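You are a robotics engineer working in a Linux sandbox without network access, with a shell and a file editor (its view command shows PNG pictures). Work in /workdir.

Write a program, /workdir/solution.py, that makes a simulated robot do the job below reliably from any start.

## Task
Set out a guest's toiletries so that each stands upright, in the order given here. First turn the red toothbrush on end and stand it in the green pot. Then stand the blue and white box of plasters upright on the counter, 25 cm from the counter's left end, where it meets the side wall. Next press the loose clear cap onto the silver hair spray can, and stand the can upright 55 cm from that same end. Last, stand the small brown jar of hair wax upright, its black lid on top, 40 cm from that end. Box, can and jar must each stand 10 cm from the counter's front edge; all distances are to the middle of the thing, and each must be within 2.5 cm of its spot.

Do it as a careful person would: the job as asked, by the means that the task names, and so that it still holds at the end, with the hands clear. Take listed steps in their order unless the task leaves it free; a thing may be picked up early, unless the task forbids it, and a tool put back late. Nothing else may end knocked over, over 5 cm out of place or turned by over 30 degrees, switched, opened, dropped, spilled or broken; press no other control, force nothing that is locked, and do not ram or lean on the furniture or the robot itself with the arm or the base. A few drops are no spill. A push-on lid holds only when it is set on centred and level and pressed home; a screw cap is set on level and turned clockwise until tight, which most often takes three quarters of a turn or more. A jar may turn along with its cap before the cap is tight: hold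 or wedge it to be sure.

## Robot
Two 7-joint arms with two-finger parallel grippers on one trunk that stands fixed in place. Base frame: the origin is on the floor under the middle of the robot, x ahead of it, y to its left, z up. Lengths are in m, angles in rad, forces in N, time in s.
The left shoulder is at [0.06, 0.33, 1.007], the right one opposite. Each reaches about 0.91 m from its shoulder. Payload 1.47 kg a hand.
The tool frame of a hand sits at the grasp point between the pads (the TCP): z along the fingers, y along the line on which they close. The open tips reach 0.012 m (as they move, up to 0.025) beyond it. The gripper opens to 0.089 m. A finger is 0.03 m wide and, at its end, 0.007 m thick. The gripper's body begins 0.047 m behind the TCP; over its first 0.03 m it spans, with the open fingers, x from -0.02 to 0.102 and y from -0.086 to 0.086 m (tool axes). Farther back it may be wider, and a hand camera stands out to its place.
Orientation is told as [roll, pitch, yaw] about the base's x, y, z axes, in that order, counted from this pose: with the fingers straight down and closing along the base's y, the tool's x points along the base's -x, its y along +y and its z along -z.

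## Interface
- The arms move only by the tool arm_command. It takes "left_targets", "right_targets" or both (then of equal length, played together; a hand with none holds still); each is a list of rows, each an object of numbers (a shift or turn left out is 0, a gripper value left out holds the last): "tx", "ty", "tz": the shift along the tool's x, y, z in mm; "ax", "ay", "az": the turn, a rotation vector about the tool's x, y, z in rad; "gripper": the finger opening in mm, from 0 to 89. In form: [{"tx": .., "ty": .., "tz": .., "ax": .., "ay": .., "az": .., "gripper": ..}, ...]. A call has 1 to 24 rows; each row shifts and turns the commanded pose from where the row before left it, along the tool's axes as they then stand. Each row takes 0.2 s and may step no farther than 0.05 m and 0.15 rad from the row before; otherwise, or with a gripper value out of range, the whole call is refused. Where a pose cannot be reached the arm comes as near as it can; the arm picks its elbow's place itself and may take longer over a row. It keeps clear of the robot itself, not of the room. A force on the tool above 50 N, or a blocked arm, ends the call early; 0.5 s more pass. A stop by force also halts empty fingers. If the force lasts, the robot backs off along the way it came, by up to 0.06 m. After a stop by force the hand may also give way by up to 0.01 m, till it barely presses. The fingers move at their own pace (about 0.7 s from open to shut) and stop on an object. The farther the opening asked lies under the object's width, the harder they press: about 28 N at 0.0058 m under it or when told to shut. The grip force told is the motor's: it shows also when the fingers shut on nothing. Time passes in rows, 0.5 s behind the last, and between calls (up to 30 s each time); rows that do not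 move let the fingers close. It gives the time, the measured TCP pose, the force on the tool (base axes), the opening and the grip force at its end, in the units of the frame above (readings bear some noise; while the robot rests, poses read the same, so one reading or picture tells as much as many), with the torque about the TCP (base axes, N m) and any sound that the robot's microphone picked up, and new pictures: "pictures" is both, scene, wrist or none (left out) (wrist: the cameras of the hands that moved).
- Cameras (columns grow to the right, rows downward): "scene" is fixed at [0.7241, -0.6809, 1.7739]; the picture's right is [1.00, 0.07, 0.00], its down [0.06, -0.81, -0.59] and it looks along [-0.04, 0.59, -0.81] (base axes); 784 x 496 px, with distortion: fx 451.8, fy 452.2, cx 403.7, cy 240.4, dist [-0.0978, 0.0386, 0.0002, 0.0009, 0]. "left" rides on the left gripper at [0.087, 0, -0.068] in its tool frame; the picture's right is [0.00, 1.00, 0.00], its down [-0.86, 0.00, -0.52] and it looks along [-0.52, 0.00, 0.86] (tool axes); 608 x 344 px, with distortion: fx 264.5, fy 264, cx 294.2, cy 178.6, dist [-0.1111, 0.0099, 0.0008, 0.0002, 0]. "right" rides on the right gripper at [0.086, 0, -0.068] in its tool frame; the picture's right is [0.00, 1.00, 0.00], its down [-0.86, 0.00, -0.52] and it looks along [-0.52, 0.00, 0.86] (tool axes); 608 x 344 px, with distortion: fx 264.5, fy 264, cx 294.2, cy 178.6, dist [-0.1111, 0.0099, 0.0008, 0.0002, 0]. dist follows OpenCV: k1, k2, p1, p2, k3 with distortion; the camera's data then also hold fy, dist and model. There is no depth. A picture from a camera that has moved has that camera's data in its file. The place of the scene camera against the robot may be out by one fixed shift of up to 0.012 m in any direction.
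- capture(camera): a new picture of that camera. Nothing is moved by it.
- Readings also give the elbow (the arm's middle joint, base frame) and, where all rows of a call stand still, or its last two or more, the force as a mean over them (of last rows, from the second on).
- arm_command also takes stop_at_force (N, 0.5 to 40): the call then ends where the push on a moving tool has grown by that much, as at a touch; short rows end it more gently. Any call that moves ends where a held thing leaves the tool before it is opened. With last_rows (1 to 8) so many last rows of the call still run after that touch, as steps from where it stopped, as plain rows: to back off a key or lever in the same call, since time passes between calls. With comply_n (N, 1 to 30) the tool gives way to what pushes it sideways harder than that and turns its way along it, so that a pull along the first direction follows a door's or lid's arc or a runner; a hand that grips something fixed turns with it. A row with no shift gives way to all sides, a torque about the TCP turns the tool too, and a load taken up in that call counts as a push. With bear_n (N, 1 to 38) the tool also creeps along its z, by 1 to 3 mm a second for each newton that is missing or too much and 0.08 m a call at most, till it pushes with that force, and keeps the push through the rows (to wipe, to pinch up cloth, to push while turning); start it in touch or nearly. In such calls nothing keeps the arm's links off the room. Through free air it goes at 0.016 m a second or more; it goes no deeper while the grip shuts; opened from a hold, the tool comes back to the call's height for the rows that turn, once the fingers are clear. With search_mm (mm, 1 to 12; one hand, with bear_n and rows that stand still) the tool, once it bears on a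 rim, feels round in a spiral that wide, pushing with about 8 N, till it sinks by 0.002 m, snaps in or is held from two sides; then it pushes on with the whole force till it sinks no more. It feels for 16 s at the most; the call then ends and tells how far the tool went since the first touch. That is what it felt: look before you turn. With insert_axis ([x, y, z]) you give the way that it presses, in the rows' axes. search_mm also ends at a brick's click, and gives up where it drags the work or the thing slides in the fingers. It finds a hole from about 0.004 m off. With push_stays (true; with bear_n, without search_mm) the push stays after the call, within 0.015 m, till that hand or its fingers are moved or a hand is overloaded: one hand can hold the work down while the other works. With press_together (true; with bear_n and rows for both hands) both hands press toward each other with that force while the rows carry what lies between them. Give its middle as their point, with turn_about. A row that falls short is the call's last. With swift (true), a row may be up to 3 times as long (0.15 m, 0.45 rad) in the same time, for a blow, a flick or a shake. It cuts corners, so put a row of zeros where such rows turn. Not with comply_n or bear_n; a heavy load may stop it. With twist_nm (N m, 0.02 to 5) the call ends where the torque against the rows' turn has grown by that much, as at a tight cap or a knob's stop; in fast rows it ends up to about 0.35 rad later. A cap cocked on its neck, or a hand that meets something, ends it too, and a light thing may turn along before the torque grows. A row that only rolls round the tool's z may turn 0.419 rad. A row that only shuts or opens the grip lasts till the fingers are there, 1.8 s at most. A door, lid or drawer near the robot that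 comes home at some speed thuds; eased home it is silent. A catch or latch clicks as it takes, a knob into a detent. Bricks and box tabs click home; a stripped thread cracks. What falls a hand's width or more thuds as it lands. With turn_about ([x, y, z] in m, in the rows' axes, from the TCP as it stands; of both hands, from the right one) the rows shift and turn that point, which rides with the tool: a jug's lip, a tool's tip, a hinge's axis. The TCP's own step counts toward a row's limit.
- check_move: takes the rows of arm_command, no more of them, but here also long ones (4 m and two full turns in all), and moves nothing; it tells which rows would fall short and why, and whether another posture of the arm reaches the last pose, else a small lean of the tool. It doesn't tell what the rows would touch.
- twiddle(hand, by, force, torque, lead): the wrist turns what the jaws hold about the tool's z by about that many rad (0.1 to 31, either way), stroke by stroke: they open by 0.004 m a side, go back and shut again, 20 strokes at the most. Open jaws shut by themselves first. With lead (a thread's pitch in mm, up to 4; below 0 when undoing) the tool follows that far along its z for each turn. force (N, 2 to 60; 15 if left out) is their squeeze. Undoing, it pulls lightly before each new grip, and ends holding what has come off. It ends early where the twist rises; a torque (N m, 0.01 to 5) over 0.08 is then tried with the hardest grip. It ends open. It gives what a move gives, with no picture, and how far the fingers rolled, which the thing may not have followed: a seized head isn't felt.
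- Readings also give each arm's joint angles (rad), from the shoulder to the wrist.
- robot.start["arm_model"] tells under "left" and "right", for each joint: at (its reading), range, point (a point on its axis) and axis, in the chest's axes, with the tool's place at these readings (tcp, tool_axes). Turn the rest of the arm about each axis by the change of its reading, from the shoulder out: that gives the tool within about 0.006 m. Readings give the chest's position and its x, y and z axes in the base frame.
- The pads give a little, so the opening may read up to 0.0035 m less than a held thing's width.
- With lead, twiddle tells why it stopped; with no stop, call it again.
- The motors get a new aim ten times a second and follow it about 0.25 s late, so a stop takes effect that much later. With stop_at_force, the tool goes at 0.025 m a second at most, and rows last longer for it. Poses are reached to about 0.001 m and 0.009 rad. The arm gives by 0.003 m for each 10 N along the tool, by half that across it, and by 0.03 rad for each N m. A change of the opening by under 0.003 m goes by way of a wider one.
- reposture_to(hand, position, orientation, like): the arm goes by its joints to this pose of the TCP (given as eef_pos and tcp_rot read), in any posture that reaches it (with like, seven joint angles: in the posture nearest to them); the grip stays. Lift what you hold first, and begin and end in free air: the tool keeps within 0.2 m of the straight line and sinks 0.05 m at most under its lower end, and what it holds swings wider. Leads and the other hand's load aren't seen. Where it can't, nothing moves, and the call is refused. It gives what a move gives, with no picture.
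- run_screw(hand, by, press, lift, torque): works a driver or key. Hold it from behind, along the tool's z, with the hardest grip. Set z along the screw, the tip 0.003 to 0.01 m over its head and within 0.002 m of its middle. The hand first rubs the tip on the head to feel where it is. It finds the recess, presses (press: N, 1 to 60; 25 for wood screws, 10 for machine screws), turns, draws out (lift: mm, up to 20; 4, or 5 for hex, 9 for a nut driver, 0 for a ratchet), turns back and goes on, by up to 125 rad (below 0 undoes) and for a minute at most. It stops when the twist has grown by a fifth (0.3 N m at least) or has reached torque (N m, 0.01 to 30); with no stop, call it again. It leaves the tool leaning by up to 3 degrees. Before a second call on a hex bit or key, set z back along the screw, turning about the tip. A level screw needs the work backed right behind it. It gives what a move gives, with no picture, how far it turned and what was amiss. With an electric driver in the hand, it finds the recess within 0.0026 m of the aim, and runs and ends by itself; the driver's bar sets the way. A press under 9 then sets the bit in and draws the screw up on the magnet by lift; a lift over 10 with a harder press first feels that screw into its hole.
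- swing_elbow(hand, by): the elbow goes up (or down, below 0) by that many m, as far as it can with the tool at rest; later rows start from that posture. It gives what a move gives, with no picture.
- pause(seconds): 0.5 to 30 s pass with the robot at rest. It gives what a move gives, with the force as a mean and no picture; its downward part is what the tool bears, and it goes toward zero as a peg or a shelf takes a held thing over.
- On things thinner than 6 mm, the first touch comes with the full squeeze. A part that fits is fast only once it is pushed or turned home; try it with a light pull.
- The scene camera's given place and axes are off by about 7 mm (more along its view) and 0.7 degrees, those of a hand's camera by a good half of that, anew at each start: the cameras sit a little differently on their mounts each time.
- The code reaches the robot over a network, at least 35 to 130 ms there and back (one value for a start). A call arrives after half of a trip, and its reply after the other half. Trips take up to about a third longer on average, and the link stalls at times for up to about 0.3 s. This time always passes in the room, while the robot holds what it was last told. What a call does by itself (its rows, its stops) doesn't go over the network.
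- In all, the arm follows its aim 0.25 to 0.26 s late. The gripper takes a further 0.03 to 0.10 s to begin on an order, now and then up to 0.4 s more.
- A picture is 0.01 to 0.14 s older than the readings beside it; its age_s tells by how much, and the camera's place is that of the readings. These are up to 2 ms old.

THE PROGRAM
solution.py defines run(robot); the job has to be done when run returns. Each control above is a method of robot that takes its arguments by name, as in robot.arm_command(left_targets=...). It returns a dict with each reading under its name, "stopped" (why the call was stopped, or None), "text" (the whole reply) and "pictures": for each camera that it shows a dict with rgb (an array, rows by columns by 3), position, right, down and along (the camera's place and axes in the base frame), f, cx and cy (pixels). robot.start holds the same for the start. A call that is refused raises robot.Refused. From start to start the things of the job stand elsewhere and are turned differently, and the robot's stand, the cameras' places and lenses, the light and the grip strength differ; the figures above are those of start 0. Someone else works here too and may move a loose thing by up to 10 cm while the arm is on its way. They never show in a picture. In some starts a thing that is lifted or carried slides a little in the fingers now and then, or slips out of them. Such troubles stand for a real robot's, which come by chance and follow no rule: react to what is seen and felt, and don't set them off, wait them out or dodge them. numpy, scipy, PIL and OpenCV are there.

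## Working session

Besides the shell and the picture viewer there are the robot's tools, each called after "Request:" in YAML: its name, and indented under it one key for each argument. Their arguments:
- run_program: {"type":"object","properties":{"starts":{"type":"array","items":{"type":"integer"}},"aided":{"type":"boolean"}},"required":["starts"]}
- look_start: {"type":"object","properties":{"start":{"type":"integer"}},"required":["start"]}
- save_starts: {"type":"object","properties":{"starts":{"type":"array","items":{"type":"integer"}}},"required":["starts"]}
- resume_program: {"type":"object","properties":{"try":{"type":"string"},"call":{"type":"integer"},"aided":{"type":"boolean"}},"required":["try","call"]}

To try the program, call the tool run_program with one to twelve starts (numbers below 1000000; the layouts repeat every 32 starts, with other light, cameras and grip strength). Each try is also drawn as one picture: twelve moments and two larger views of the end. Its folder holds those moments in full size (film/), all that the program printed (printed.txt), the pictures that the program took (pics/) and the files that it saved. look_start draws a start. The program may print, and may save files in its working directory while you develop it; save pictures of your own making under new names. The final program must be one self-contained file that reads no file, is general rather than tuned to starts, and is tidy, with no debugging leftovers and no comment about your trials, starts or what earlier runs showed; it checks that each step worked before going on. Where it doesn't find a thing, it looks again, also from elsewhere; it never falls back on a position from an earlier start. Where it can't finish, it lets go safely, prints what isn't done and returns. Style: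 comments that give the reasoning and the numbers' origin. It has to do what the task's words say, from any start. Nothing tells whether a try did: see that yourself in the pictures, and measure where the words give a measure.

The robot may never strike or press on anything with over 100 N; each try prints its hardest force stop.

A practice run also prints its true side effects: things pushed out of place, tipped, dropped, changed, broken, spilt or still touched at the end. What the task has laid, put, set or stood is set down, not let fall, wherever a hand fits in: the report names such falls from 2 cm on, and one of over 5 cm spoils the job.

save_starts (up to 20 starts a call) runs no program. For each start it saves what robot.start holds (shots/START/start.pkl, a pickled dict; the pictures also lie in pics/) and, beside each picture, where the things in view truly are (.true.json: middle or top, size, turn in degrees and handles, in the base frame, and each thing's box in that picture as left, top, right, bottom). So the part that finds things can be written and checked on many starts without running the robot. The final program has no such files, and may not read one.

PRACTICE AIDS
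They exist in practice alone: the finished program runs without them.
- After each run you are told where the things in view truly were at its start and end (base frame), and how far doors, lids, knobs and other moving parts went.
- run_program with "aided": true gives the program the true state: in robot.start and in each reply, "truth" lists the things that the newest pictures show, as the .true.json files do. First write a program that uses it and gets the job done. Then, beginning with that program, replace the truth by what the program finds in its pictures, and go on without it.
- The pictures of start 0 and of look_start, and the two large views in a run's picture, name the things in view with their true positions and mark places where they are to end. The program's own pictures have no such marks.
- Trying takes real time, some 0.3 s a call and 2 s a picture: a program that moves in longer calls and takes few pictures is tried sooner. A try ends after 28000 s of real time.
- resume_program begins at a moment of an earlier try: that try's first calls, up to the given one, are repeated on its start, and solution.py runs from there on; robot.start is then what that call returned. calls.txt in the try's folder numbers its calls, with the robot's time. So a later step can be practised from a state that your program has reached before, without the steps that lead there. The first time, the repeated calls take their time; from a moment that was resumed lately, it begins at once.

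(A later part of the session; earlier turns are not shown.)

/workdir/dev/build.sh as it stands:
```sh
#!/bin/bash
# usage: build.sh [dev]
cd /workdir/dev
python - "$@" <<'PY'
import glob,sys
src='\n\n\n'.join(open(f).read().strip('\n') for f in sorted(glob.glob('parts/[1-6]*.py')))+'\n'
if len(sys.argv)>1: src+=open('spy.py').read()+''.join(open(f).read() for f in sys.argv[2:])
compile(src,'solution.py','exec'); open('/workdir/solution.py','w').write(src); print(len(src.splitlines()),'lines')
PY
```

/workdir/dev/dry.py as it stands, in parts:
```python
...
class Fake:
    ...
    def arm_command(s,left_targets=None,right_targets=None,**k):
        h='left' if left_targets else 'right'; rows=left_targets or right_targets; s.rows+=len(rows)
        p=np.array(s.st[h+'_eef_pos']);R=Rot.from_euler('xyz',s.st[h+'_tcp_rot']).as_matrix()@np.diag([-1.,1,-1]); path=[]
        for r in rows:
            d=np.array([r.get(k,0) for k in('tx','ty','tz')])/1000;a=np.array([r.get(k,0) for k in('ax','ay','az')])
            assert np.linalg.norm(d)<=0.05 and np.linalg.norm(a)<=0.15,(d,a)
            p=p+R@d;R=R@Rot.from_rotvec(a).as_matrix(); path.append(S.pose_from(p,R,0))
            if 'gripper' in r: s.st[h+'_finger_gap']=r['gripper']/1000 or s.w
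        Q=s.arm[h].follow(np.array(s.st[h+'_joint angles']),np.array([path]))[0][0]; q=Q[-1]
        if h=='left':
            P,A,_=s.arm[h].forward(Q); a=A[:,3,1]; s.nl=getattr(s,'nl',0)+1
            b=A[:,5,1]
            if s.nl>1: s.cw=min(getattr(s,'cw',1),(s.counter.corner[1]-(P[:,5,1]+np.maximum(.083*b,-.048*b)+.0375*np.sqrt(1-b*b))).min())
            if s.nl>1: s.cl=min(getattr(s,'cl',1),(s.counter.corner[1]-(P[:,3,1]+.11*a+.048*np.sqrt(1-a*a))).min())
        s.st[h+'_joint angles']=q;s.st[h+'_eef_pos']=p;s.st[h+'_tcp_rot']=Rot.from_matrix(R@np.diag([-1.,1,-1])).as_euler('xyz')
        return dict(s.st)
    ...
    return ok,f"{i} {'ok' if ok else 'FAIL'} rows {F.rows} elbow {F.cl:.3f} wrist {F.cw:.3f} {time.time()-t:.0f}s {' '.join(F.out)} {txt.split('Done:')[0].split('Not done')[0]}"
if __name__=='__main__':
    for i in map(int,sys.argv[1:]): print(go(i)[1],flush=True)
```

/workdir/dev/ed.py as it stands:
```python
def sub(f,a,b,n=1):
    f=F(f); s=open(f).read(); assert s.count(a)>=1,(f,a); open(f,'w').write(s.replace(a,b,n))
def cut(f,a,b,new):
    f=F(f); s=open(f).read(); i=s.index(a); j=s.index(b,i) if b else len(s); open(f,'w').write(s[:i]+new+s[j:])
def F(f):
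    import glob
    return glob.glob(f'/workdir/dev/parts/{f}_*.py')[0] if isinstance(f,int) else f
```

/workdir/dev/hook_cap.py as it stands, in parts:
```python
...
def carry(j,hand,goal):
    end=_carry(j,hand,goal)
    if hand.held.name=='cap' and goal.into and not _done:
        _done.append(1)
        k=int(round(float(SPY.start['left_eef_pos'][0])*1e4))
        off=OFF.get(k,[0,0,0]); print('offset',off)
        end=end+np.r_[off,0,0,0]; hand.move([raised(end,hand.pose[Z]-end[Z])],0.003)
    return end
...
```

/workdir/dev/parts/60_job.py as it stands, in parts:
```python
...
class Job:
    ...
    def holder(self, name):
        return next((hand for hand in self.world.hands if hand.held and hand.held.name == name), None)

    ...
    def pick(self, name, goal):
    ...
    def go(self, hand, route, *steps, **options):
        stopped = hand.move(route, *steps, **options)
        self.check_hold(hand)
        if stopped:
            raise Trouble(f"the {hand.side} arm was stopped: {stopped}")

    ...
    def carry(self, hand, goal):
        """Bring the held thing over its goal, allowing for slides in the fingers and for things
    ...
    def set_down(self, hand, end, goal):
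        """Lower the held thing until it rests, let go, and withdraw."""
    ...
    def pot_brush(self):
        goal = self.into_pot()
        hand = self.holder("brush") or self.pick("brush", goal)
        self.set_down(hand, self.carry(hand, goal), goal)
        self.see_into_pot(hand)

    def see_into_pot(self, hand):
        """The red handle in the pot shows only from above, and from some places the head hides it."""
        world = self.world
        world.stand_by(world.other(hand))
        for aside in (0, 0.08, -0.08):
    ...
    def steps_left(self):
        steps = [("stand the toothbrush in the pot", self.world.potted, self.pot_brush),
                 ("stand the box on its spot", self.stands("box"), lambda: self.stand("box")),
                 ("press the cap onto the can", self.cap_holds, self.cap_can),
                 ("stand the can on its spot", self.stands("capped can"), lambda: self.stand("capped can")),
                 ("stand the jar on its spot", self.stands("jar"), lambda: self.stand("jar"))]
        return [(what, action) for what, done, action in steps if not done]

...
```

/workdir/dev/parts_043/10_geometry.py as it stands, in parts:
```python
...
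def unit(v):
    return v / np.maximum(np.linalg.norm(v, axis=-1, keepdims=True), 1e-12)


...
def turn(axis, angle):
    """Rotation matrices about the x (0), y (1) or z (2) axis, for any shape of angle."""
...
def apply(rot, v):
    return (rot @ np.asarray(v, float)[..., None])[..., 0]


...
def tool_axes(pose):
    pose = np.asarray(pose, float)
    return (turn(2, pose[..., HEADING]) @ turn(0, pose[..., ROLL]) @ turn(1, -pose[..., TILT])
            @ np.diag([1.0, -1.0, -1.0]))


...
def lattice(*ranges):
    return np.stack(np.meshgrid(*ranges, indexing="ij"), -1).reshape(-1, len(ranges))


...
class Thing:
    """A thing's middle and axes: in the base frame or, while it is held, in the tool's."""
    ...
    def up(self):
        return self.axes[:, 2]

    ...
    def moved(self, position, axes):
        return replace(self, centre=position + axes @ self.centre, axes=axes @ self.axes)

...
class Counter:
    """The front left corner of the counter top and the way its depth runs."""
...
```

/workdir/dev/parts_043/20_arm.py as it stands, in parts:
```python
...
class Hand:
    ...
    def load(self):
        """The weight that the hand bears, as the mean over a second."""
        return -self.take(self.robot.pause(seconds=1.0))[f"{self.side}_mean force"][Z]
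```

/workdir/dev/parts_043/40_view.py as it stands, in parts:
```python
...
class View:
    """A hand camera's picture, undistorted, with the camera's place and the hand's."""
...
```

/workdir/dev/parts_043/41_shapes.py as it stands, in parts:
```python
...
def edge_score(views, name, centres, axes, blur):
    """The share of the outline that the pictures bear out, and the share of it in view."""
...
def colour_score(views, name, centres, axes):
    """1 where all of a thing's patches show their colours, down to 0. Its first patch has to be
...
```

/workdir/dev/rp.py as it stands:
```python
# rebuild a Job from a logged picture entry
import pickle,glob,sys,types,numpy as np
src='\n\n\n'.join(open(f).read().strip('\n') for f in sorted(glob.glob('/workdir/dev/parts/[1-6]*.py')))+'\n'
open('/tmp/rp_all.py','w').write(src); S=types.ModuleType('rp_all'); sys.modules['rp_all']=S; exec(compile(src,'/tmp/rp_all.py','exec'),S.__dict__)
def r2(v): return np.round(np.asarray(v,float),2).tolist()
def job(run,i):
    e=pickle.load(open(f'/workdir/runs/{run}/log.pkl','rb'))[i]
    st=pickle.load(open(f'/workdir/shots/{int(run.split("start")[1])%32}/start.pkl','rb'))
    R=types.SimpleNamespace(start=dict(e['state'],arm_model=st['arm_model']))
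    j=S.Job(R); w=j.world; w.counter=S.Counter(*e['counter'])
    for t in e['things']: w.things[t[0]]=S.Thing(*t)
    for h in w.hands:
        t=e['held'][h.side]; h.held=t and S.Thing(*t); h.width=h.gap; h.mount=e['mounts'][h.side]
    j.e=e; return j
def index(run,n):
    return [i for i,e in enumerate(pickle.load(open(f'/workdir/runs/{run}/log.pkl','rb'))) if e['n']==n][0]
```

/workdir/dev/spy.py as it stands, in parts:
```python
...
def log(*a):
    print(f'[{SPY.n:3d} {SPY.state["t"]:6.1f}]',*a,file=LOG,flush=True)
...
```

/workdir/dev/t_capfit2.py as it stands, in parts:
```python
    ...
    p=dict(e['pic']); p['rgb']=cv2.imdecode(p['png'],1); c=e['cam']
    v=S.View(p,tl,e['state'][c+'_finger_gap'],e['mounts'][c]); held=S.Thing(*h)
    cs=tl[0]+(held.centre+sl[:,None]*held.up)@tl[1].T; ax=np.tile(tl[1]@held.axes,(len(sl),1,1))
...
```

```bash
cd /workdir/dev; cat parts/30_plan.py; sed -n 45,200p parts/10_geometry.py
```

```text
# ---------------------------------------------------------------------------
# Planning: many candidate routes are costed at once and the cheapest is taken
# ---------------------------------------------------------------------------

LEAST_CLEARANCE = 0.004     # twice what the calibrated cameras err by
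EASY_CLEARANCE = 0.035      # more room than this earns nothing
LIFT = 0.015                # a thing rides this high over the counter, so a slip does little harm
HOVER = 0.03                # the tips wait this high over a thing for the last look
OVER_ALL = COUNTER_Z + 0.26  # with the TCP this high, the tips clear the capped can
HEADINGS = np.radians(np.arange(-180, 180, 15))


def carried_points(poses, balls):
    """Centres (3, ball, ...) of balls given in the tool frame, at any shape of poses."""
    axes = np.moveaxis(tool_axes(poses), (-1, -2), (0, 1)).astype(np.float32)
    points = np.swapaxes(np.tensordot(balls[:, :3].astype(np.float32), axes, 1), 0, 1)
    return points + np.moveaxis(poses[..., :3], -1, 0)[:, None].astype(np.float32)


def least(distances, radii):
    """The least clearance of any ball, from the distances (ball, ...) of their centres."""
    return (distances - radii.astype(np.float32).reshape((-1,) + (1,) * (distances.ndim - 1))).min(0)


class Scene:
    """What a hand has to keep clear of. Its fingers may come close to the things in near.
    A plan for later is made with a reserve, so that it still works when its time comes."""

    def __init__(self, counter, things, other, near=(), reserve=False):
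        self.counter, self.things, self.near = counter, list(things), near
        self.margin = 0.003 * reserve
        # The robot swings its elbow about once a joint nears its end, so 0.12 rad are kept in hand.
        self.joint_margin = 0.12 + 0.12 * reserve
        position, axes = other.measured()
        links, radii = other.arm.link_balls(other.arm.forward(other.joints[None])[0][0])
        self.other = (np.vstack([links, position - 0.06 * axes[:, 2], position - 0.17 * axes[:, 2]]),
                      np.r_[radii, 0.12, 0.08])

    def hand_clearance(self, poses, gap):
        balls = hand_balls(gap)
        points = carried_points(poses, balls)
        room = self.counter.room_distance(points)
        # The fingers' height over the counter is set by the grasp itself.
        body = points[:, FINGER_BALLS:]
        close = self.counter.top_distance(body)
        for thing in self.things:
            if thing.name in self.near:
                close = np.minimum(close, thing.distance(body) + 0.01)
            else:
                room = np.minimum(room, thing.distance(points))
        return np.minimum(least(room, balls[:, 3]), least(close, balls[FINGER_BALLS:, 3])) - self.margin

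    def load_clearance(self, poses, held):
        """The held thing's distance from other things, and its height over the counter."""
        balls = held.balls()
        points = carried_points(poses, balls)
        room = self.counter.room_distance(points)
        for thing in self.things:
            room = np.minimum(room, thing.distance(points))
        return least(room, balls[:, 3]) - self.margin, least(points[2], balls[:, 3]) - COUNTER_Z

    def arm_clearances(self, arm, joint_points):
        """Those of the elbow, of the other links, and of the whole from the other arm. They are
        kept apart so that being tight in one respect is no excuse for the others."""
        centres, radii = arm.link_balls(joint_points)
        points = np.moveaxis(centres, (-1, -2), (0, 1))
        room = np.minimum(self.counter.room_distance(points), self.counter.top_distance(points))
        for thing in self.things:
            room = np.minimum(room, thing.distance(points))
        # Toward the other arm, the hand counts as two more balls.
        points = np.concatenate([points, np.moveaxis(joint_points[..., 6:, :], (-1, -2), (0, 1))], 1)
        apart = np.inf
        for centre, radius in zip(*self.other):
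            apart = np.minimum(apart, np.sqrt(sum((row - c) ** 2 for row, c in zip(points, centre))) - radius)
        return np.array([least(room[:2], radii[:2]), least(room[2:], radii[2:]),
                         least(apart, np.r_[radii, 0.08, 0.08])]) - 3 * self.margin


def tightness(clearance, begins_tight=True):
    """Cost of the clearances along paths. A path that begins too tight may not lose room again."""
    so_far = np.maximum.accumulate(clearance, axis=-1)
    needed = np.minimum(LEAST_CLEARANCE, so_far - 0.002) if begins_tight else LEAST_CLEARANCE
    lack = np.clip(1 - clearance / EASY_CLEARANCE, 0, None) ** 2
    return np.where((clearance < needed).any(-1), np.inf, 3 * lack.max(-1) + 3 * lack.mean(-1))


def shape_cost(scene, routes, gap, held=None):
    """Cost of routes for the hand and its load alone: room, length and, if laden, height."""
    paths = subdivide(routes, 0.025, 0.25)
    legs = np.diff(routes, axis=1)
    cost = np.linalg.norm(legs[..., :3], axis=-1).sum(1) + 0.1 * np.abs(legs[..., 3:]).sum((1, 2))
    cost += tightness(scene.hand_clearance(paths, gap))
    tips = paths[:, 1:, Z] - lowest_tip(paths[:, 1:, TILT], gap)
    cost[tips.min(1) < COUNTER_Z - 0.001] = np.inf
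    if held is not None:
        room, height = scene.load_clearance(paths, held)
        from_edge, _ = scene.counter.measure(carried_points(paths, held.centre[None])[:, 0])
        too_low = height < np.minimum(0.006, np.minimum(height[:, :1], height[:, -1:]) - 0.002)
        # Should it slip out, it is to fall from low down and to topple onto the counter, not off it.
        cost += tightness(room) + 6 * height.mean(1) + 30 * np.clip(0.03 + held.half[2] - from_edge, 0, None).mean(1)
        cost[too_low.any(1)] = np.inf
    return cost


def arm_cost(scene, arm, joints, routes):
    """Cost of routes for the arm: reach, joint limits and room. Also the postures at their ends."""
    postures, points, misses = arm.follow(joints, subdivide(routes, 0.04, 0.2))
    spare = np.minimum(postures - arm.limits[:, 0], arm.limits[:, 1] - postures)
    # The elbow is stretched out at 0.4, and close to that it gains hardly any reach.
    spare[..., 3] = np.minimum(spare[..., 3], 0.7 * (postures[..., 3] - 0.43))
    # With the upper arm upright and joint 3 at a right angle, the elbow jumps to the side.
    spare[..., 1] = np.minimum(spare[..., 1], np.hypot(postures[..., 1], np.cos(postures[..., 2])) - 0.35)
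    spare = spare.min(-1)
    jumps = np.abs(np.diff(postures, axis=1, prepend=postures[:, :1])).max((1, 2))
    cramped = np.clip(0.5 - spare, 0, None)
    cost = tightness(scene.arm_clearances(arm, points)).sum(0) + 2 * cramped[:, -1] + 2 * cramped.max(1) + jumps
    needed = np.minimum(scene.joint_margin, spare[:, :1] - 0.02)
    bad = (misses.max(1) > 0.004) | (jumps > 0.6) | (spare < needed).any(1)
    return np.where(bad, np.inf, cost), postures[:, -1]


def rank_routes(scene, hand, joints, routes, cost, gap, held=None, tails=None):
    """Feasible routes as (cost, index, end posture), cheapest first. The arm must also
    manage the tails, which are further waypoints where the load meets its support."""
    order = np.argsort(cost)
    order = order[np.isfinite(cost[order])]
    ranked = []
    for first in range(0, len(order), 200):
        batch = order[first:first + 200]
        total = cost[batch] + shape_cost(scene, routes[batch], gap, held)
        batch, total = batch[np.isfinite(total)], total[np.isfinite(total)]
        if len(batch):
            whole = routes[batch] if tails is None else np.concatenate([routes[batch], tails[batch]], 1)
            extra, ends = arm_cost(scene, hand.arm, joints, whole)
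            ranked += [entry for entry in zip(total + extra, batch, ends) if np.isfinite(entry[0])]
        # Costs only add up, so candidates that are dear from the outset cannot win any more.
        if ranked and (first >= 600 or cost[order[first:first + 201][-1]] > min(r[0] for r in ranked) - 1.0):
            break
    return sorted(ranked, key=lambda entry: entry[0])


def unwound(hand, joints, pose, goals):
    """The goals with their headings turned by whole turns to keep joint 7 within its range."""
    def bearing(p):
        return np.arctan2(p[..., Y] - hand.shoulder[1], p[..., X] - hand.shoulder[0])
    # Joint 7 reads about the heading counted from the arm's bearing; the arms are mirror images.
    now = joints[6] * (1 if hand.side == "left" else -1)
    now += wrap(pose[HEADING] - bearing(pose) - now)
    goals = goals.copy()
    goals[:, HEADING] = (pose[HEADING] + wrap(goals[:, HEADING] - bearing(goals)) - now
                         + bearing(goals) - bearing(pose))
    return goals


def arches(pose, goals, heights):
    """Routes from a pose to each goal that rise to a height, cross over and sink.
    Returns them with the index of each one's goal."""
    routes, index = [], []
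    for height in heights:
        rise, cross = np.tile(pose, (len(goals), 1)), goals.copy()
        rise[:, Z] = np.maximum(pose[Z], height)
        cross[:, Z] = np.maximum(goals[:, Z], height)
        routes.append(np.stack([np.tile(pose, (len(goals), 1)), rise, cross, goals], 1))
        index.append(np.arange(len(goals)))
    return np.concatenate(routes), np.concatenate(index)


def detours(pose, goals, count=800):
    """Routes by way of two scattered poses, for an arm that cannot rise straight from where it is."""
    scatter = np.random.default_rng(0)
    index = scatter.integers(len(goals), size=count)
    first, second = scatter.uniform(-1, 1, (2, count, 6)) * [0.09, 0.09, 0.06, 0.5, 0.5, 0]
    first = raised(pose + first * scatter.uniform(0.3, 1, (count, 1)), 0.04)
    second += first + scatter.uniform(0.2, 0.8, (count, 1)) * (goals[index] - first)
    cross = goals[index]
    second[:, Z], cross[:, Z] = np.maximum([second[:, Z], cross[:, Z]], OVER_ALL)
    return np.stack([np.tile(pose, (count, 1)), first, second, cross, goals[index]], 1), index


def plan_travel(scene, hand, goals, cost, gap, tails=None):
    """Ways for an empty hand to any of the goals: (cost, goal's index, route, end posture).
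    It goes over everything if it can, since things may be moved while it is on its way."""
    wound = unwound(hand, hand.joints, hand.pose, goals)
    for routes, index in (arches(hand.pose, wound, [OVER_ALL, OVER_ALL + 0.06]),
                          arches(hand.pose, wound, [COUNTER_Z, COUNTER_Z + 0.16]),
                          detours(hand.pose, wound)):
        ends = None if tails is None else (tails + (wound - goals)[:, None])[index]
        ranked = rank_routes(scene, hand, hand.joints, routes, cost[index], gap, tails=ends)
        if ranked:
            return [(total, index[i], routes[i], end) for total, i, end in ranked]
    return []


def withdrawn(poses, held):
    """Where the open hand goes from a thing that it has set down: straight up, or back along
    the fingers if the thing stands far above them."""
    axes = tool_axes(poses)
    tall = apply(axes, held.centre)[..., Z] + held.half[2] * np.abs(apply(axes, held.up)[..., Z]) > 0.04
    away = np.where(tall[..., None], -0.07 * axes[..., 2], 0.06 * UP)
    return poses + np.concatenate([away, 0 * away], -1)


def plan_carry(scene, hand, joints, pose, held, gap, ends, cost, rise, near=()):
    """The best way to carry a held thing to rise above any of the end poses, or None.
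    Returns (cost, route, end pose). On the way down the fingers may come close to near."""
    ends = unwound(hand, joints, pose, ends)
    descent = subdivide(np.stack([raised(ends, rise), ends, withdrawn(ends, held)], 1), 0.02, 1)
    scene.near, kept = near, scene.near
    cost = cost + tightness(scene.hand_clearance(descent, min(gap + 0.025, OPEN)), begins_tight=False)
    scene.near = kept
    cost += tightness(scene.load_clearance(raised(ends, rise)[:, None], held)[0], begins_tight=False)
    best = np.argsort(cost)[:24]
    best = best[np.isfinite(cost[best])]
    if not len(best):
        return None
    ends, cost = ends[best], cost[best]
    goals = raised(ends, rise)
    lifted = raised(pose, max(0.0, LIFT - scene.load_clearance(pose, held)[1]))
    routes, index = [], []
    way = goals[:, :2] - pose[:2]
    sideways = unit(way) @ [[0, 1], [-1, 0]]
    # The middle waypoint lies part of the way along, perhaps to one side; the thing gets
    # there at the height of the lift or higher, and with none or all of its turning done.
    for along, aside, extra in product((0.0, 0.5), (0, -0.06, 0.06, -0.13, 0.13), (0, 0.04, 0.08, 0.13, 0.23)):
        for climb_first, turned in ((True, 0.5), (False, 0.0), (False, 1.0)):
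            if climb_first and not extra or along == 0 and aside == 0 and not climb_first and not turned:
                continue
            first = np.tile(raised(lifted, extra * climb_first), (len(goals), 1))
            middle = lifted + turned * (goals - lifted)
            middle[:, :2] = pose[:2] + along * way + aside * sideways
            middle[:, Z] = lifted[Z] + extra
            last = goals.copy()
            last[:, Z] = np.maximum(goals[:, Z], middle[:, Z])
            routes.append(np.stack([np.tile(pose, (len(goals), 1)), first, middle, last, goals], 1))
            index.append(np.c_[np.arange(len(goals)), np.full(len(goals), 6 * abs(aside) + 6 * extra)])
    routes, (index, detour) = np.concatenate(routes), np.concatenate(index).T
    index = index.astype(int)
    tails = np.stack([ends, withdrawn(ends, held)], 1)[index]
    ranked = rank_routes(scene, hand, joints, routes, cost[index] + detour, gap, held, tails)
    if not ranked:
        return None
    total, i, _ = ranked[0]
    return total, routes[i], ends[index[i]]


def holding_poses(held, places, floor=COUNTER_Z, lean=0.0):
    """Poses, for each place and heading, that hold a thing with its lowest point at the floor's
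    height and its middle over the place: upright, or after a further tilt by lean."""
    # At tilt t the vertical is (sin t, 0, -cos t) in the tool frame.
    poses = np.zeros((len(HEADINGS), 6))
    poses[:, HEADING] = HEADINGS
    poses[:, TILT] = wrap(np.arctan2(held.up[0], -held.up[2]) + lean)
    axes = tool_axes(poses)
    poses[:, :3] = (floor + held.moved(0, axes[0]).depth()) * UP - axes @ held.centre
    return (poses + np.pad(np.atleast_2d(places), ((0, 0), (0, 4)))[:, None]).reshape(-1, 6)


@dataclass
class Grasp:
    pose: np.ndarray
    width: float      # of the thing between the pads
    held: Thing       # the thing in the tool frame once the fingers are shut
    cost: float

    @property
    def opening(self):
        """15 mm of play on each side, but less for the thin brush: the hand is slimmer then."""
        return min(self.width + min(0.03, 1.7 * self.width), OPEN)


def grasps_of(thing, into):
    """Ways to take hold of a thing, standing or lying, to bring it into another or onto the counter."""
    found = []

    def add(point, heading, tilt, width, cost, roll=0.0, gripped=thing):
        pose = np.r_[point, heading, tilt, roll]
        # The tips stay 2 mm off the counter.
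        pose[Z] = max(pose[Z], COUNTER_Z + 0.002 + lowest_tip(tilt, width))
        found.append(Grasp(pose, width, gripped.seen_from(pose[:3], tool_axes(pose)), cost))

    top = thing.centre + thing.depth() * UP
    if abs(thing.up[2]) < 0.7:
        # Lying: the fingers lean toward its foot, so they still point down once it stands.
        # To keep off a neighbour, the hand can shift along the thing or roll round it.
        along = np.arctan2(thing.up[1], thing.up[0])
        width = 2 * thing.half[0 if abs(thing.axes[2, 0]) < 0.7 else 1]
        offset = {"box": 0.02, "can": 0.0, "capped can": 0.0}.get(thing.name, 0.005)
        leans, shifts, rolls = np.arange(0, 51, 10), (0, -0.01, 0.01), (0,) if thing.name == "box" else (0, -0.15, 0.15)
        if thing.name == "brush" and into:
            # By the neck, which stays above the pot's rim. It lies so low that the tips have to be level.
            width, offset, leans, shifts, rolls = 0.009, 0.034, (0,), (0, 0.004, -0.008), (0,)
        elif thing.name == "brush":
            # To be laid elsewhere, the thick handle will do.
            offset, leans, shifts = -0.04, np.arange(-40, 41, 10), (0, -0.018, 0.018, -0.036, 0.036)
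        for lean, shift, roll in product(np.radians(leans), shifts, rolls):
            point, cost = thing.centre + (offset + shift) * thing.up, 60 * abs(shift) + 6 * abs(roll)
            for heading, tilt in ((along, -lean), (along + np.pi, lean)):
                back = -tool_axes([0, 0, 0, heading, tilt, roll])[:, 2]
                if thing.name == "brush":
                    # Only the tips get hold of it, and the more firmly the flatter they meet the counter.
                    add(point + 0.017 * back, heading, tilt, width, cost + 6 * abs(lean) + 20 * abs(roll), roll)
                else:
                    add(point + 0.005 * back, heading, tilt, width, cost + 2 * (lean - 0.6) ** 2, roll)
    elif thing.name == "box":
        # Across its thickness. Beside the wall the hand can shift along the box, lean along it,
        # or roll, which tips the box over its lower edge a little as the fingers shut.
        level = thing.axes[:, 0] * [1, 1, 0]
        for flip, tilt, shift, roll in product((0, np.pi), np.radians(np.arange(-40, 41, 10)),
                                               (0, -0.011, 0.011, -0.022, 0.022), np.radians([0, -5, 5, -9, 9])):
            heading = np.arctan2(level[1], level[0]) + flip
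            lean = turn(2, heading) @ turn(0, roll) @ turn(2, -heading)
            hinge = np.r_[thing.centre[:2], COUNTER_Z] - np.sign(roll) * thing.half[1] * turn(2, heading)[:, 1]
            tipped = thing.moved(hinge - lean @ hinge, lean)
            point = hinge + lean @ (top - 0.010 * UP + shift * unit(level) - hinge)
            add(point, heading, tilt, 2 * thing.half[1],
                1.2 * abs(tilt) + 30 * abs(shift) + 8 * abs(roll), roll, tipped)
    else:
        # Round things from any side; the bare can only by its body, well under the button.
        under_top = {"can": 0.085, "jar": 0.012}.get(thing.name, 0.014)
        tilts = [60, 75, 90] if thing.name == "can" else [0, 12, 24, 36, 48]
        for heading, tilt in product(HEADINGS, np.radians(tilts)):
            add(top - under_top * UP, heading, tilt, 2 * thing.half[0], 1.5 * tilt)
    return found


    """Rotation matrices about the x (0), y (1) or z (2) axis, for any shape of angle."""
    angle = np.asarray(angle, float)
    i, j = (axis + 1) % 3, (axis + 2) % 3
    out = np.zeros(angle.shape + (3, 3))
    out[..., axis, axis] = 1
    out[..., i, i] = out[..., j, j] = np.cos(angle)
    out[..., j, i] = np.sin(angle)
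    out[..., i, j] = -np.sin(angle)
    return out


def apply(rot, v):
    return (rot @ np.asarray(v, float)[..., None])[..., 0]


def transposed(rot):
    return np.swapaxes(rot, -1, -2)


# A hand's pose is [x, y, z, heading, tilt, roll]. With the fingers straight down, the
# heading is the side on which the camera rides. A tilt swings the fingers toward the
# heading and leaves the closing line level; a roll leans the hand along that line.
X, Y, Z, HEADING, TILT, ROLL = range(6)


def tool_axes(pose):
    pose = np.asarray(pose, float)
    return (turn(2, pose[..., HEADING]) @ turn(0, pose[..., ROLL]) @ turn(1, -pose[..., TILT])
            @ np.diag([1.0, -1.0, -1.0]))


def pose_from(position, axes, heading_near):
    """The inverse of tool_axes; of the equal headings, the one nearest to heading_near."""
    heading, roll, pitch = Rotation.from_matrix(axes @ np.diag([1.0, -1.0, -1.0])).as_euler("ZXY")
    return np.r_[position, heading_near + wrap(heading - heading_near), -pitch, roll]


def lattice(*ranges):
    return np.stack(np.meshgrid(*ranges, indexing="ij"), -1).reshape(-1, len(ranges))


def raised(pose, by):
    return pose + np.multiply.outer(by, [0, 0, 1, 0, 0, 0])


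@dataclass
class Thing:
    """A thing's middle and axes: in the base frame or, while it is held, in the tool's."""
    name: str
    centre: np.ndarray
    axes: np.ndarray

    @property
    def half(self):
        return np.array(HALF[self.name])

    @property
    def up(self):
        return self.axes[:, 2]

    @property
    def upright(self):
        return self.up[2] > 0.95

    def moved(self, position, axes):
        return replace(self, centre=position + axes @ self.centre, axes=axes @ self.axes)

    def seen_from(self, position, axes):
        return replace(self, centre=axes.T @ (self.centre - position), axes=axes.T @ self.axes)

    def depth(self):
        """How far the lowest point lies under the middle."""
        down = np.abs(self.axes[2])
        if self.name == "box":
            return down @ self.half
        return np.hypot(down[0], down[1]) * self.half[0] + down[2] * self.half[2]

    def distance(self, points):
        """Signed distance of points (3, ...) from the thing, taken as a block or a cylinder."""
        local = np.tensordot(self.axes.T.astype(points.dtype), points, 1)
        x, y, z = (np.abs(row - shift) for row, shift in zip(local, (self.centre @ self.axes).tolist()))
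        a, b, c = HALF[self.name]
        if self.name == "box":
            return block_distance(block_distance(x - a, y - b), z - c)
        return block_distance(np.sqrt(x * x + y * y) - a, z - c)

    def balls(self):
        """Balls (x, y, z, radius) that fill the thing, for the clearance while it is carried."""
        a, radius, c = self.half
        along = np.linspace(-1, 1, int(c / 0.015) + 2) * (c - radius)
        across = np.linspace(-1, 1, 4) * (a - radius) if self.name == "box" else [0.0]
        balls = [(x, 0, z, radius) for x in across for z in along]
        if self.name == "box":
            balls += [(x * a, y * radius, z * c, 0) for x, y, z in product((-1, 1), repeat=3)]
        else:
            balls += [(radius * np.cos(k), radius * np.sin(k), z, 0)
                      for k in np.arange(6) * np.pi / 3 for z in (-c, c)]
        balls = np.array(balls)
        return np.c_[self.centre + balls[:, :3] @ self.axes.T, balls[:, 3]]


def block_distance(a, b):
    """Signed distance from a corner, given how far points lie outside its two faces."""
    return np.where((a > 0) & (b > 0), np.sqrt(a * a + b * b), np.maximum(a, b))


def standing(name, xy, yaw=0.0):
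    return Thing(name, np.r_[xy[0], xy[1], COUNTER_Z + HALF[name][2]], turn(2, yaw))


def resting(name, axes):
    """A thing that rests on the counter with these axes, as yet at no place in particular."""
    thing = Thing(name, np.zeros(3), axes)
    return replace(thing, centre=(COUNTER_Z + thing.depth()) * UP)


def settled(thing):
    """A thing that is let go on the counter comes to rest on its lowest side."""
    k = np.argmax(np.abs(thing.axes[2]))
    righting, _ = Rotation.align_vectors([UP], [thing.axes[:, k] * np.sign(thing.axes[2, k])])
    return resting(thing.name, righting.as_matrix() @ thing.axes).moved(thing.centre * [1, 1, 0], np.eye(3))


@dataclass
class Counter:
    """The front left corner of the counter top and the way its depth runs."""
    corner: np.ndarray
    yaw: float

    def place(self, from_edge, from_wall):
        return self.corner + apply(turn(2, self.yaw)[:2, :2], np.stack([from_edge, -from_wall], -1))

    def measure(self, points):
        """Distances of points (2 or 3, ...) from the front edge and from the side wall."""
        x, y = points[0] - float(self.corner[0]), points[1] - float(self.corner[1])
        cos, sin = float(np.cos(self.yaw)), float(np.sin(self.yaw))
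        return cos * x + sin * y, sin * x - cos * y

    def top_distance(self, points):
        """Distance from the top; the margin of 0.03 in front takes in the cupboard handles."""
        from_edge, _ = self.measure(points)
        return block_distance(-0.03 - from_edge, points[2] - COUNTER_Z)

    def room_distance(self, points):
        """Distance from the side wall and from the rows of other things at the back."""
        from_edge, from_wall = self.measure(points)
        height = points[2] - COUNTER_Z
        nearest = from_wall
        # Their front (from the edge), their two ends (from the wall) and their height: nail brush
        # and sponge; scrubbing brush; bottles, soap and tap; the back wall.
        for front, left, right, top in ((0.315, 0.36, 0.58, 0.04), (0.46, 0, 0.58, 0.10),
                                        (0.52, 0, 2.0, 0.32), (0.62, 0, 2.0, 2.0)):
            beside = np.maximum(front - from_edge, np.abs(from_wall - (left + right) / 2) - (right - left) / 2)
            nearest = np.minimum(nearest, block_distance(beside, height - top))
        return nearest
```

```bash
cd /workdir/dev; export OMP_NUM_THREADS=1 OPENBLAS_NUM_THREADS=1; ls -d ../runs/*/log.pkl | wc -l; cat > t_sag.py <<'E'
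from rp import *
import cv2,json,os
from scipy.spatial.transform import Rotation as Rot
def tool(st,h): return np.array(st[h+'_eef_pos']),Rot.from_euler('xyz',st[h+'_tcp_rot']).as_matrix()@np.diag([-1.,1,-1])
def own_fit(v,held,tl,grip=0.034):
    pivot=held.centre+grip*held.up
    def placed(t):
        spin=S.turn(1,t[:,1]); c=pivot+S.apply(spin,held.centre-pivot+t[:,:1]*held.up)
        return tl[0]+c@tl[1].T,tl[1]@spin@held.axes
    T=S.lattice(np.arange(-20,21)*.001,np.arange(-20,21)*.02)
    c,a=placed(T); s=S.edge_score([v],'handle',c,a,.6)[0]*S.colour_score([v],'handle',c,a)
    i=np.argmax(s); s0=s[np.abs(T[:,1])<1e-6].max()
    return T[i],s[i],s0
if __name__=='__main__':
  for f in sorted(glob.glob('/workdir/runs/0[34]*/log.pkl')):
    L=pickle.load(open(f,'rb'))
    for e in L:
        h=e['cam']; t=e.get('held',{}).get(h)
        if not t or t[0]!='brush' or 'toothbrush' not in e['truth']: continue
        held=S.Thing(*t); tl=tool(e['state'],h); w=held.moved(*tl)
        if w.up[2]<.9: continue
        p=dict(e['pic']); p['rgb']=cv2.imdecode(p['png'],1)
        v=S.View(p,tl,e['state'][h+'_finger_gap'],e['mounts'][h])
        (sl,ro),s,s0=own_fit(v,held,tl)
        tr=e['truth']['toothbrush']; d=(np.array(tr['centre'])-w.centre)@tl[1]
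        lean=np.degrees(np.arccos(w.up[2]))
        print(f.split('/')[-2],e['n'],f'slide {sl*1000:.0f} rot {ro:.2f} s {s:.2f}/{s0:.2f} | true lean {90-tr["tilt"]} vs {lean:.0f} d {np.round(d*1000).tolist()}', 'fresh' if 'toothbrush' in e['fresh'] else '')
E
python t_sag.py | tail -70
```

```text
152
045_start2049 58 slide -14 rot -0.02 s 0.00/0.00 | true lean 9 vs 4 d [2.0, 0.0, -5.0] fresh
045_start2049 61 slide -13 rot 0.06 s 0.00/0.00 | true lean 10 vs 4 d [2.0, 0.0, -2.0] fresh
045_start2049 64 slide -13 rot 0.16 s 0.00/0.00 | true lean 10 vs 3 d [2.0, -0.0, -5.0] fresh
045_start2049 68 slide -16 rot -0.08 s 0.00/0.00 | true lean 10 vs 3 d [2.0, 0.0, -6.0] fresh
045_start2049 71 slide -14 rot -0.36 s 0.00/0.00 | true lean 13 vs 3 d [2.0, -0.0, -7.0] fresh
045_start2049 73 slide -13 rot 0.08 s 0.00/0.00 | true lean 13 vs 3 d [2.0, -0.0, -7.0] fresh
045_start2049 77 slide -12 rot 0.04 s 0.00/0.00 | true lean 14 vs 3 d [2.0, 0.0, -7.0] fresh
045_start2049 80 slide -13 rot 0.02 s 0.00/0.00 | true lean 15 vs 3 d [2.0, -0.0, -6.0] fresh
045_start2049 83 slide -16 rot 0.34 s 0.00/0.00 | true lean 15 vs 3 d [3.0, -1.0, -8.0] fresh
045_start2049 87 slide 14 rot -0.04 s 0.00/0.00 | true lean 15 vs 2 d [2.0, -0.0, -9.0] fresh
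045_start2049 90 slide -15 rot -0.32 s 0.00/0.00 | true lean 19 vs 2 d [4.0, 1.0, -3.0] fresh
045_start2049 93 slide -1 rot 0.14 s 0.33/0.17 | true lean 19 vs 2 d [5.0, -1.0, -11.0] fresh
045_start2049 97 slide -18 rot -0.40 s 0.00/0.00 | true lean 17 vs 2 d [4.0, -1.0, -12.0] fresh
045_start2049 100 slide -16 rot -0.24 s 0.01/0.01 | true lean 32 vs 2 d [15.0, -0.0, -13.0] fresh
045_start4 49 slide -9 rot 0.08 s 0.45/0.38 | true lean 10 vs 10 d [-1.0, 1.0, -1.0] fresh
045_start4 55 slide -3 rot 0.04 s 0.37/0.33 | true lean 7 vs 7 d [5.0, 0.0, -1.0] fresh
045_start4 58 slide 4 rot 0.08 s 0.66/0.61 | true lean 8 vs 7 d [5.0, -0.0, 1.0] fresh
045_start4 61 slide -3 rot 0.08 s 0.40/0.34 | true lean 8 vs 7 d [5.0, -0.0, -1.0] fresh
045_start4 65 slide -3 rot 0.04 s 0.32/0.30 | true lean 7 vs 6 d [5.0, -0.0, -2.0] fresh
045_start4 68 slide 8 rot 0.06 s 0.70/0.65 | true lean 10 vs 6 d [4.0, 1.0, 4.0] fresh
045_start4 71 slide -3 rot 0.04 s 0.30/0.28 | true lean 10 vs 6 d [4.0, 0.0, -5.0] fresh
045_start4 75 slide -1 rot 0.00 s 0.28/0.28 | true lean 7 vs 3 d [5.0, 0.0, -4.0] fresh
045_start4 78 slide -20 rot 0.08 s 0.31/0.29 | true lean 8 vs 3 d [5.0, 2.0, -2.0] fresh
045_start4 81 slide 1 rot 0.00 s 0.23/0.23 | true lean 8 vs 3 d [5.0, -1.0, -4.0] fresh
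045_start4 85 slide 0 rot 0.00 s 0.24/0.24 | true lean 8 vs 2 d [5.0, -0.0, -4.0] fresh
045_start4 88 slide 3 rot -0.06 s 0.48/0.48 | true lean 8 vs 2 d [5.0, 0.0, -5.0] fresh
045_start4 91 slide -3 rot 0.04 s 0.26/0.24 | true lean 8 vs 2 d [5.0, 0.0, -4.0] fresh
045_start4 95 slide 0 rot 0.02 s 0.21/0.20 | true lean 9 vs 2 d [4.0, 0.0, -3.0] fresh
045_start4 98 slide 8 rot -0.10 s 0.55/0.55 | true lean 10 vs 2 d [4.0, 1.0, -2.0] fresh
045_start4 101 slide -2 rot 0.00 s 0.27/0.27 | true lean 10 vs 2 d [3.0, -0.0, -5.0] fresh
045_start4 105 slide -1 rot -0.06 s 0.27/0.26 | true lean 9 vs 1 d [3.0, -0.0, -5.0] fresh
045_start4 108 slide 5 rot 0.04 s 0.64/0.62 | true lean 14 vs 1 d [2.0, 1.0, 2.0] fresh
045_start4 111 slide -6 rot -0.04 s 0.11/0.11 | true lean 14 vs 2 d [2.0, -0.0, -7.0] fresh
045_start4 115 slide -14 rot 0.16 s 0.11/0.10 | true lean 11 vs 2 d [2.0, -1.0, -7.0] fresh
045_start4 118 slide 1 rot -0.02 s 0.55/0.55 | true lean 16 vs 2 d [1.0, 2.0, -1.0] fresh
045_start4 121 slide -3 rot 0.12 s 0.11/0.09 | true lean 15 vs 2 d [1.0, -1.0, -10.0] fresh
045_start4 125 slide -12 rot 0.12 s 0.13/0.10 | true lean 12 vs 7 d [1.0, 0.0, -10.0] fresh
045_start4 128 slide 12 rot -0.34 s 0.14/0.12 | true lean 16 vs 7 d [-1.0, -0.0, -13.0] fresh
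045_start4 131 slide -14 rot 0.12 s 0.13/0.05 | true lean 16 vs 7 d [-0.0, -1.0, -10.0] fresh
045_start4 135 slide -14 rot 0.12 s 0.11/0.05 | true lean 16 vs 7 d [-1.0, -1.0, -10.0] fresh
045_start4 138 slide -4 rot 0.10 s 0.13/0.12 | true lean 31 vs 7 d [-10.0, -0.0, -9.0] fresh
045_start5 28 slide 6 rot -0.02 s 0.68/0.67 | true lean 10 vs 10 d [-4.0, -0.0, -1.0] fresh
045_start5 38 slide -12 rot 0.16 s 0.00/0.00 | true lean 6 vs 7 d [1.0, -1.0, -2.0] fresh
045_start5 41 slide -11 rot 0.16 s 0.00/0.00 | true lean 8 vs 7 d [0.0, 0.0, 2.0] fresh
045_start5 44 slide -16 rot 0.38 s 0.00/0.00 | true lean 8 vs 7 d [1.0, -1.0, -3.0] fresh
045_start5 48 slide -13 rot 0.32 s 0.00/0.00 | true lean 7 vs 5 d [1.0, -0.0, -4.0] fresh
045_start5 51 slide -15 rot 0.36 s 0.00/0.00 | true lean 10 vs 5 d [1.0, 0.0, 2.0] fresh
045_start5 54 slide -17 rot 0.40 s 0.00/0.00 | true lean 10 vs 5 d [2.0, -1.0, -5.0] fresh
045_start5 58 slide -8 rot -0.10 s 0.00/0.00 | true lean 7 vs 2 d [1.0, -0.0, -5.0] fresh
045_start5 61 slide -13 rot 0.16 s 0.00/0.00 | true lean 8 vs 2 d [1.0, -1.0, -4.0] fresh
045_start5 64 slide -11 rot 0.18 s 0.00/0.00 | true lean 8 vs 2 d [1.0, -0.0, -5.0] fresh
045_start5 68 slide -13 rot 0.32 s 0.00/0.00 | true lean 8 vs 2 d [1.0, 0.0, -6.0] fresh
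045_start5 71 slide -14 rot -0.20 s 0.00/0.00 | true lean 8 vs 2 d [1.0, -1.0, -7.0] fresh
045_start5 74 slide -19 rot 0.40 s 0.00/0.00 | true lean 7 vs 2 d [1.0, 0.0, -6.0] fresh
045_start5 78 slide -20 rot -0.24 s 0.00/0.00 | true lean 8 vs 2 d [1.0, -0.0, -5.0] fresh
045_start5 81 slide -20 rot -0.24 s 0.00/0.00 | true lean 9 vs 2 d [2.0, -1.0, -4.0] fresh
045_start5 84 slide -17 rot -0.28 s 0.00/0.00 | true lean 9 vs 2 d [1.0, -0.0, -5.0] fresh
045_start5 88 slide -19 rot 0.32 s 0.00/0.00 | true lean 8 vs 2 d [1.0, -1.0, -5.0] fresh
045_start5 91 slide -18 rot 0.30 s 0.00/0.00 | true lean 15 vs 2 d [3.0, -2.0, 3.0] fresh
045_start5 94 slide -20 rot 0.10 s 0.00/0.00 | true lean 15 vs 2 d [3.0, 1.0, -8.0] fresh
045_start5 98 slide -20 rot 0.24 s 0.00/0.00 | true lean 11 vs 4 d [3.0, -0.0, -8.0] fresh
045_start5 101 slide -19 rot 0.30 s 0.00/0.00 | true lean 14 vs 4 d [4.0, -5.0, -3.0] fresh
045_start5 104 slide 0 rot -0.30 s 0.45/0.23 | true lean 14 vs 4 d [4.0, 1.0, -10.0] fresh
045_start5 108 slide 4 rot -0.06 s 0.41/0.35 | true lean 11 vs 7 d [4.0, 0.0, -10.0] fresh
045_start5 111 slide -4 rot -0.28 s 0.42/0.20 | true lean 11 vs 7 d [4.0, 1.0, -9.0] fresh
045_start5 114 slide -8 rot 0.12 s 0.46/0.33 | true lean 12 vs 7 d [5.0, 1.0, -9.0] fresh
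045_start5 118 slide -13 rot 0.36 s 0.00/0.00 | true lean 12 vs 7 d [4.0, -0.0, -10.0] fresh
045_start5 121 slide -3 rot 0.36 s 0.00/0.00 | true lean 19 vs 7 d [9.0, 0.0, 0.0] fresh
047_start3005 29 slide 6 rot -0.20 s 0.55/0.38 | true lean 3 vs 7 d [-0.0, -1.0, -2.0] fresh
047_start3011 28 slide 4 rot -0.02 s 0.40/0.37 | true lean 7 vs 7 d [-1.0, 0.0, -3.0] fresh
```

```bash
cd /workdir/dev; export OMP_NUM_THREADS=1 OPENBLAS_NUM_THREADS=1; cat > t_sag2.py <<'E'
from t_sag import *
out=[]
for f in sorted(glob.glob('/workdir/runs/0[234]*/log.pkl')):
    if f.split('/')[-2][:3] in('044','045','042'): continue
    try: L=pickle.load(open(f,'rb'))
    except Exception: continue
    for e in L:
        h=e['cam']; t=e.get('held',{}).get(h)
        if not t or t[0]!='brush' or 'toothbrush' not in e.get('fresh',[]) or 'mounts' not in e: continue
        held=S.Thing(*t); tl=tool(e['state'],h); w=held.moved(*tl)
        if w.up[2]<.9: continue
        p=dict(e['pic']); p['rgb']=cv2.imdecode(p['png'],1)
        v=S.View(p,tl,e['state'][h+'_finger_gap'],e['mounts'][h])
        (sl,ro),s,s0=own_fit(v,held,tl)
        tr=e['truth']['toothbrush']
        lean=np.degrees(np.arccos(w.up[2])); away=np.sign(w.up@tl[1][:,2])
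        sag=-away*(90-tr['tilt']-lean)
        out.append((round(sag),round(ro,2),round(s,2),round(s0,2),int(away),int(np.sign(held.up[0])),f.split('/')[-2])); break
out.sort()
import collections
print(len(out),collections.Counter(o[0] for o in out),collections.Counter(o[4:6] for o in out))
for k in sorted(set(o[0] for o in out)):
    r=[o for o in out if o[0]==k]; print(k,'rot',np.percentile([o[1] for o in r],[0,10,50,90,100]).round(2),'ratio',np.percentile([o[2]/max(o[3],.01) for o in r],[50,90,100]).round(2), [o[6] for o in r][:4] if len(r)<5 else '')
E
python t_sag2.py
```

```text
54 Counter({0: 42, -1: 5, -2: 4, -4: 1, -3: 1, 1: 1}) Counter({(-1, -1): 24, (1, -1): 13, (-1, 1): 9, (1, 1): 8})
-4 rot [-0.2 -0.2 -0.2 -0.2 -0.2] ratio [1.45 1.45 1.45] ['047_start3005']
-3 rot [0.02 0.02 0.02 0.02 0.02] ratio [1.01 1.01 1.01] ['037_start126']
-2 rot [0.   0.01 0.05 0.09 0.1 ] ratio [1.11 2.91 3.67] ['037_start125', '029_start110', '020_start2', '037_start124']
-1 rot [-0.06 -0.04  0.    0.12  0.14] ratio [1.2  1.25 1.27] 
0 rot [-0.12 -0.04  0.02  0.1   0.14] ratio [1.05 1.34 2.38] 
1 rot [0.02 0.02 0.02 0.02 0.02] ratio [1.03 1.03 1.03] ['036_start135']
```

```bash
cd /workdir/dev; python - <<'E'
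from ed import *
sub(60,'''        hand = self.holder("brush") or self.pick("brush", goal)
        self.set_down(hand, self.carry(hand, goal), goal)
''','''        hand = self.holder("brush") or self.pick("brush", goal)
        end = self.carry(hand, goal)
        # The foot goes in at the pot's middle, which best allows for an unseen turn in the fingers.
        # The slanting way down is aimed at 30 mm under the pot's floor, and so 3 mm farther out.
        outward = np.pad(unit((tool_axes(end) @ hand.held.up)[:2]), (0, 4))
        self.go(hand, [hand.pose - 0.013 * outward], 0.004)
        self.set_down(hand, end + 0.003 * outward, goal)
''')
E
./build.sh dev
```

```text
2027 lines
```

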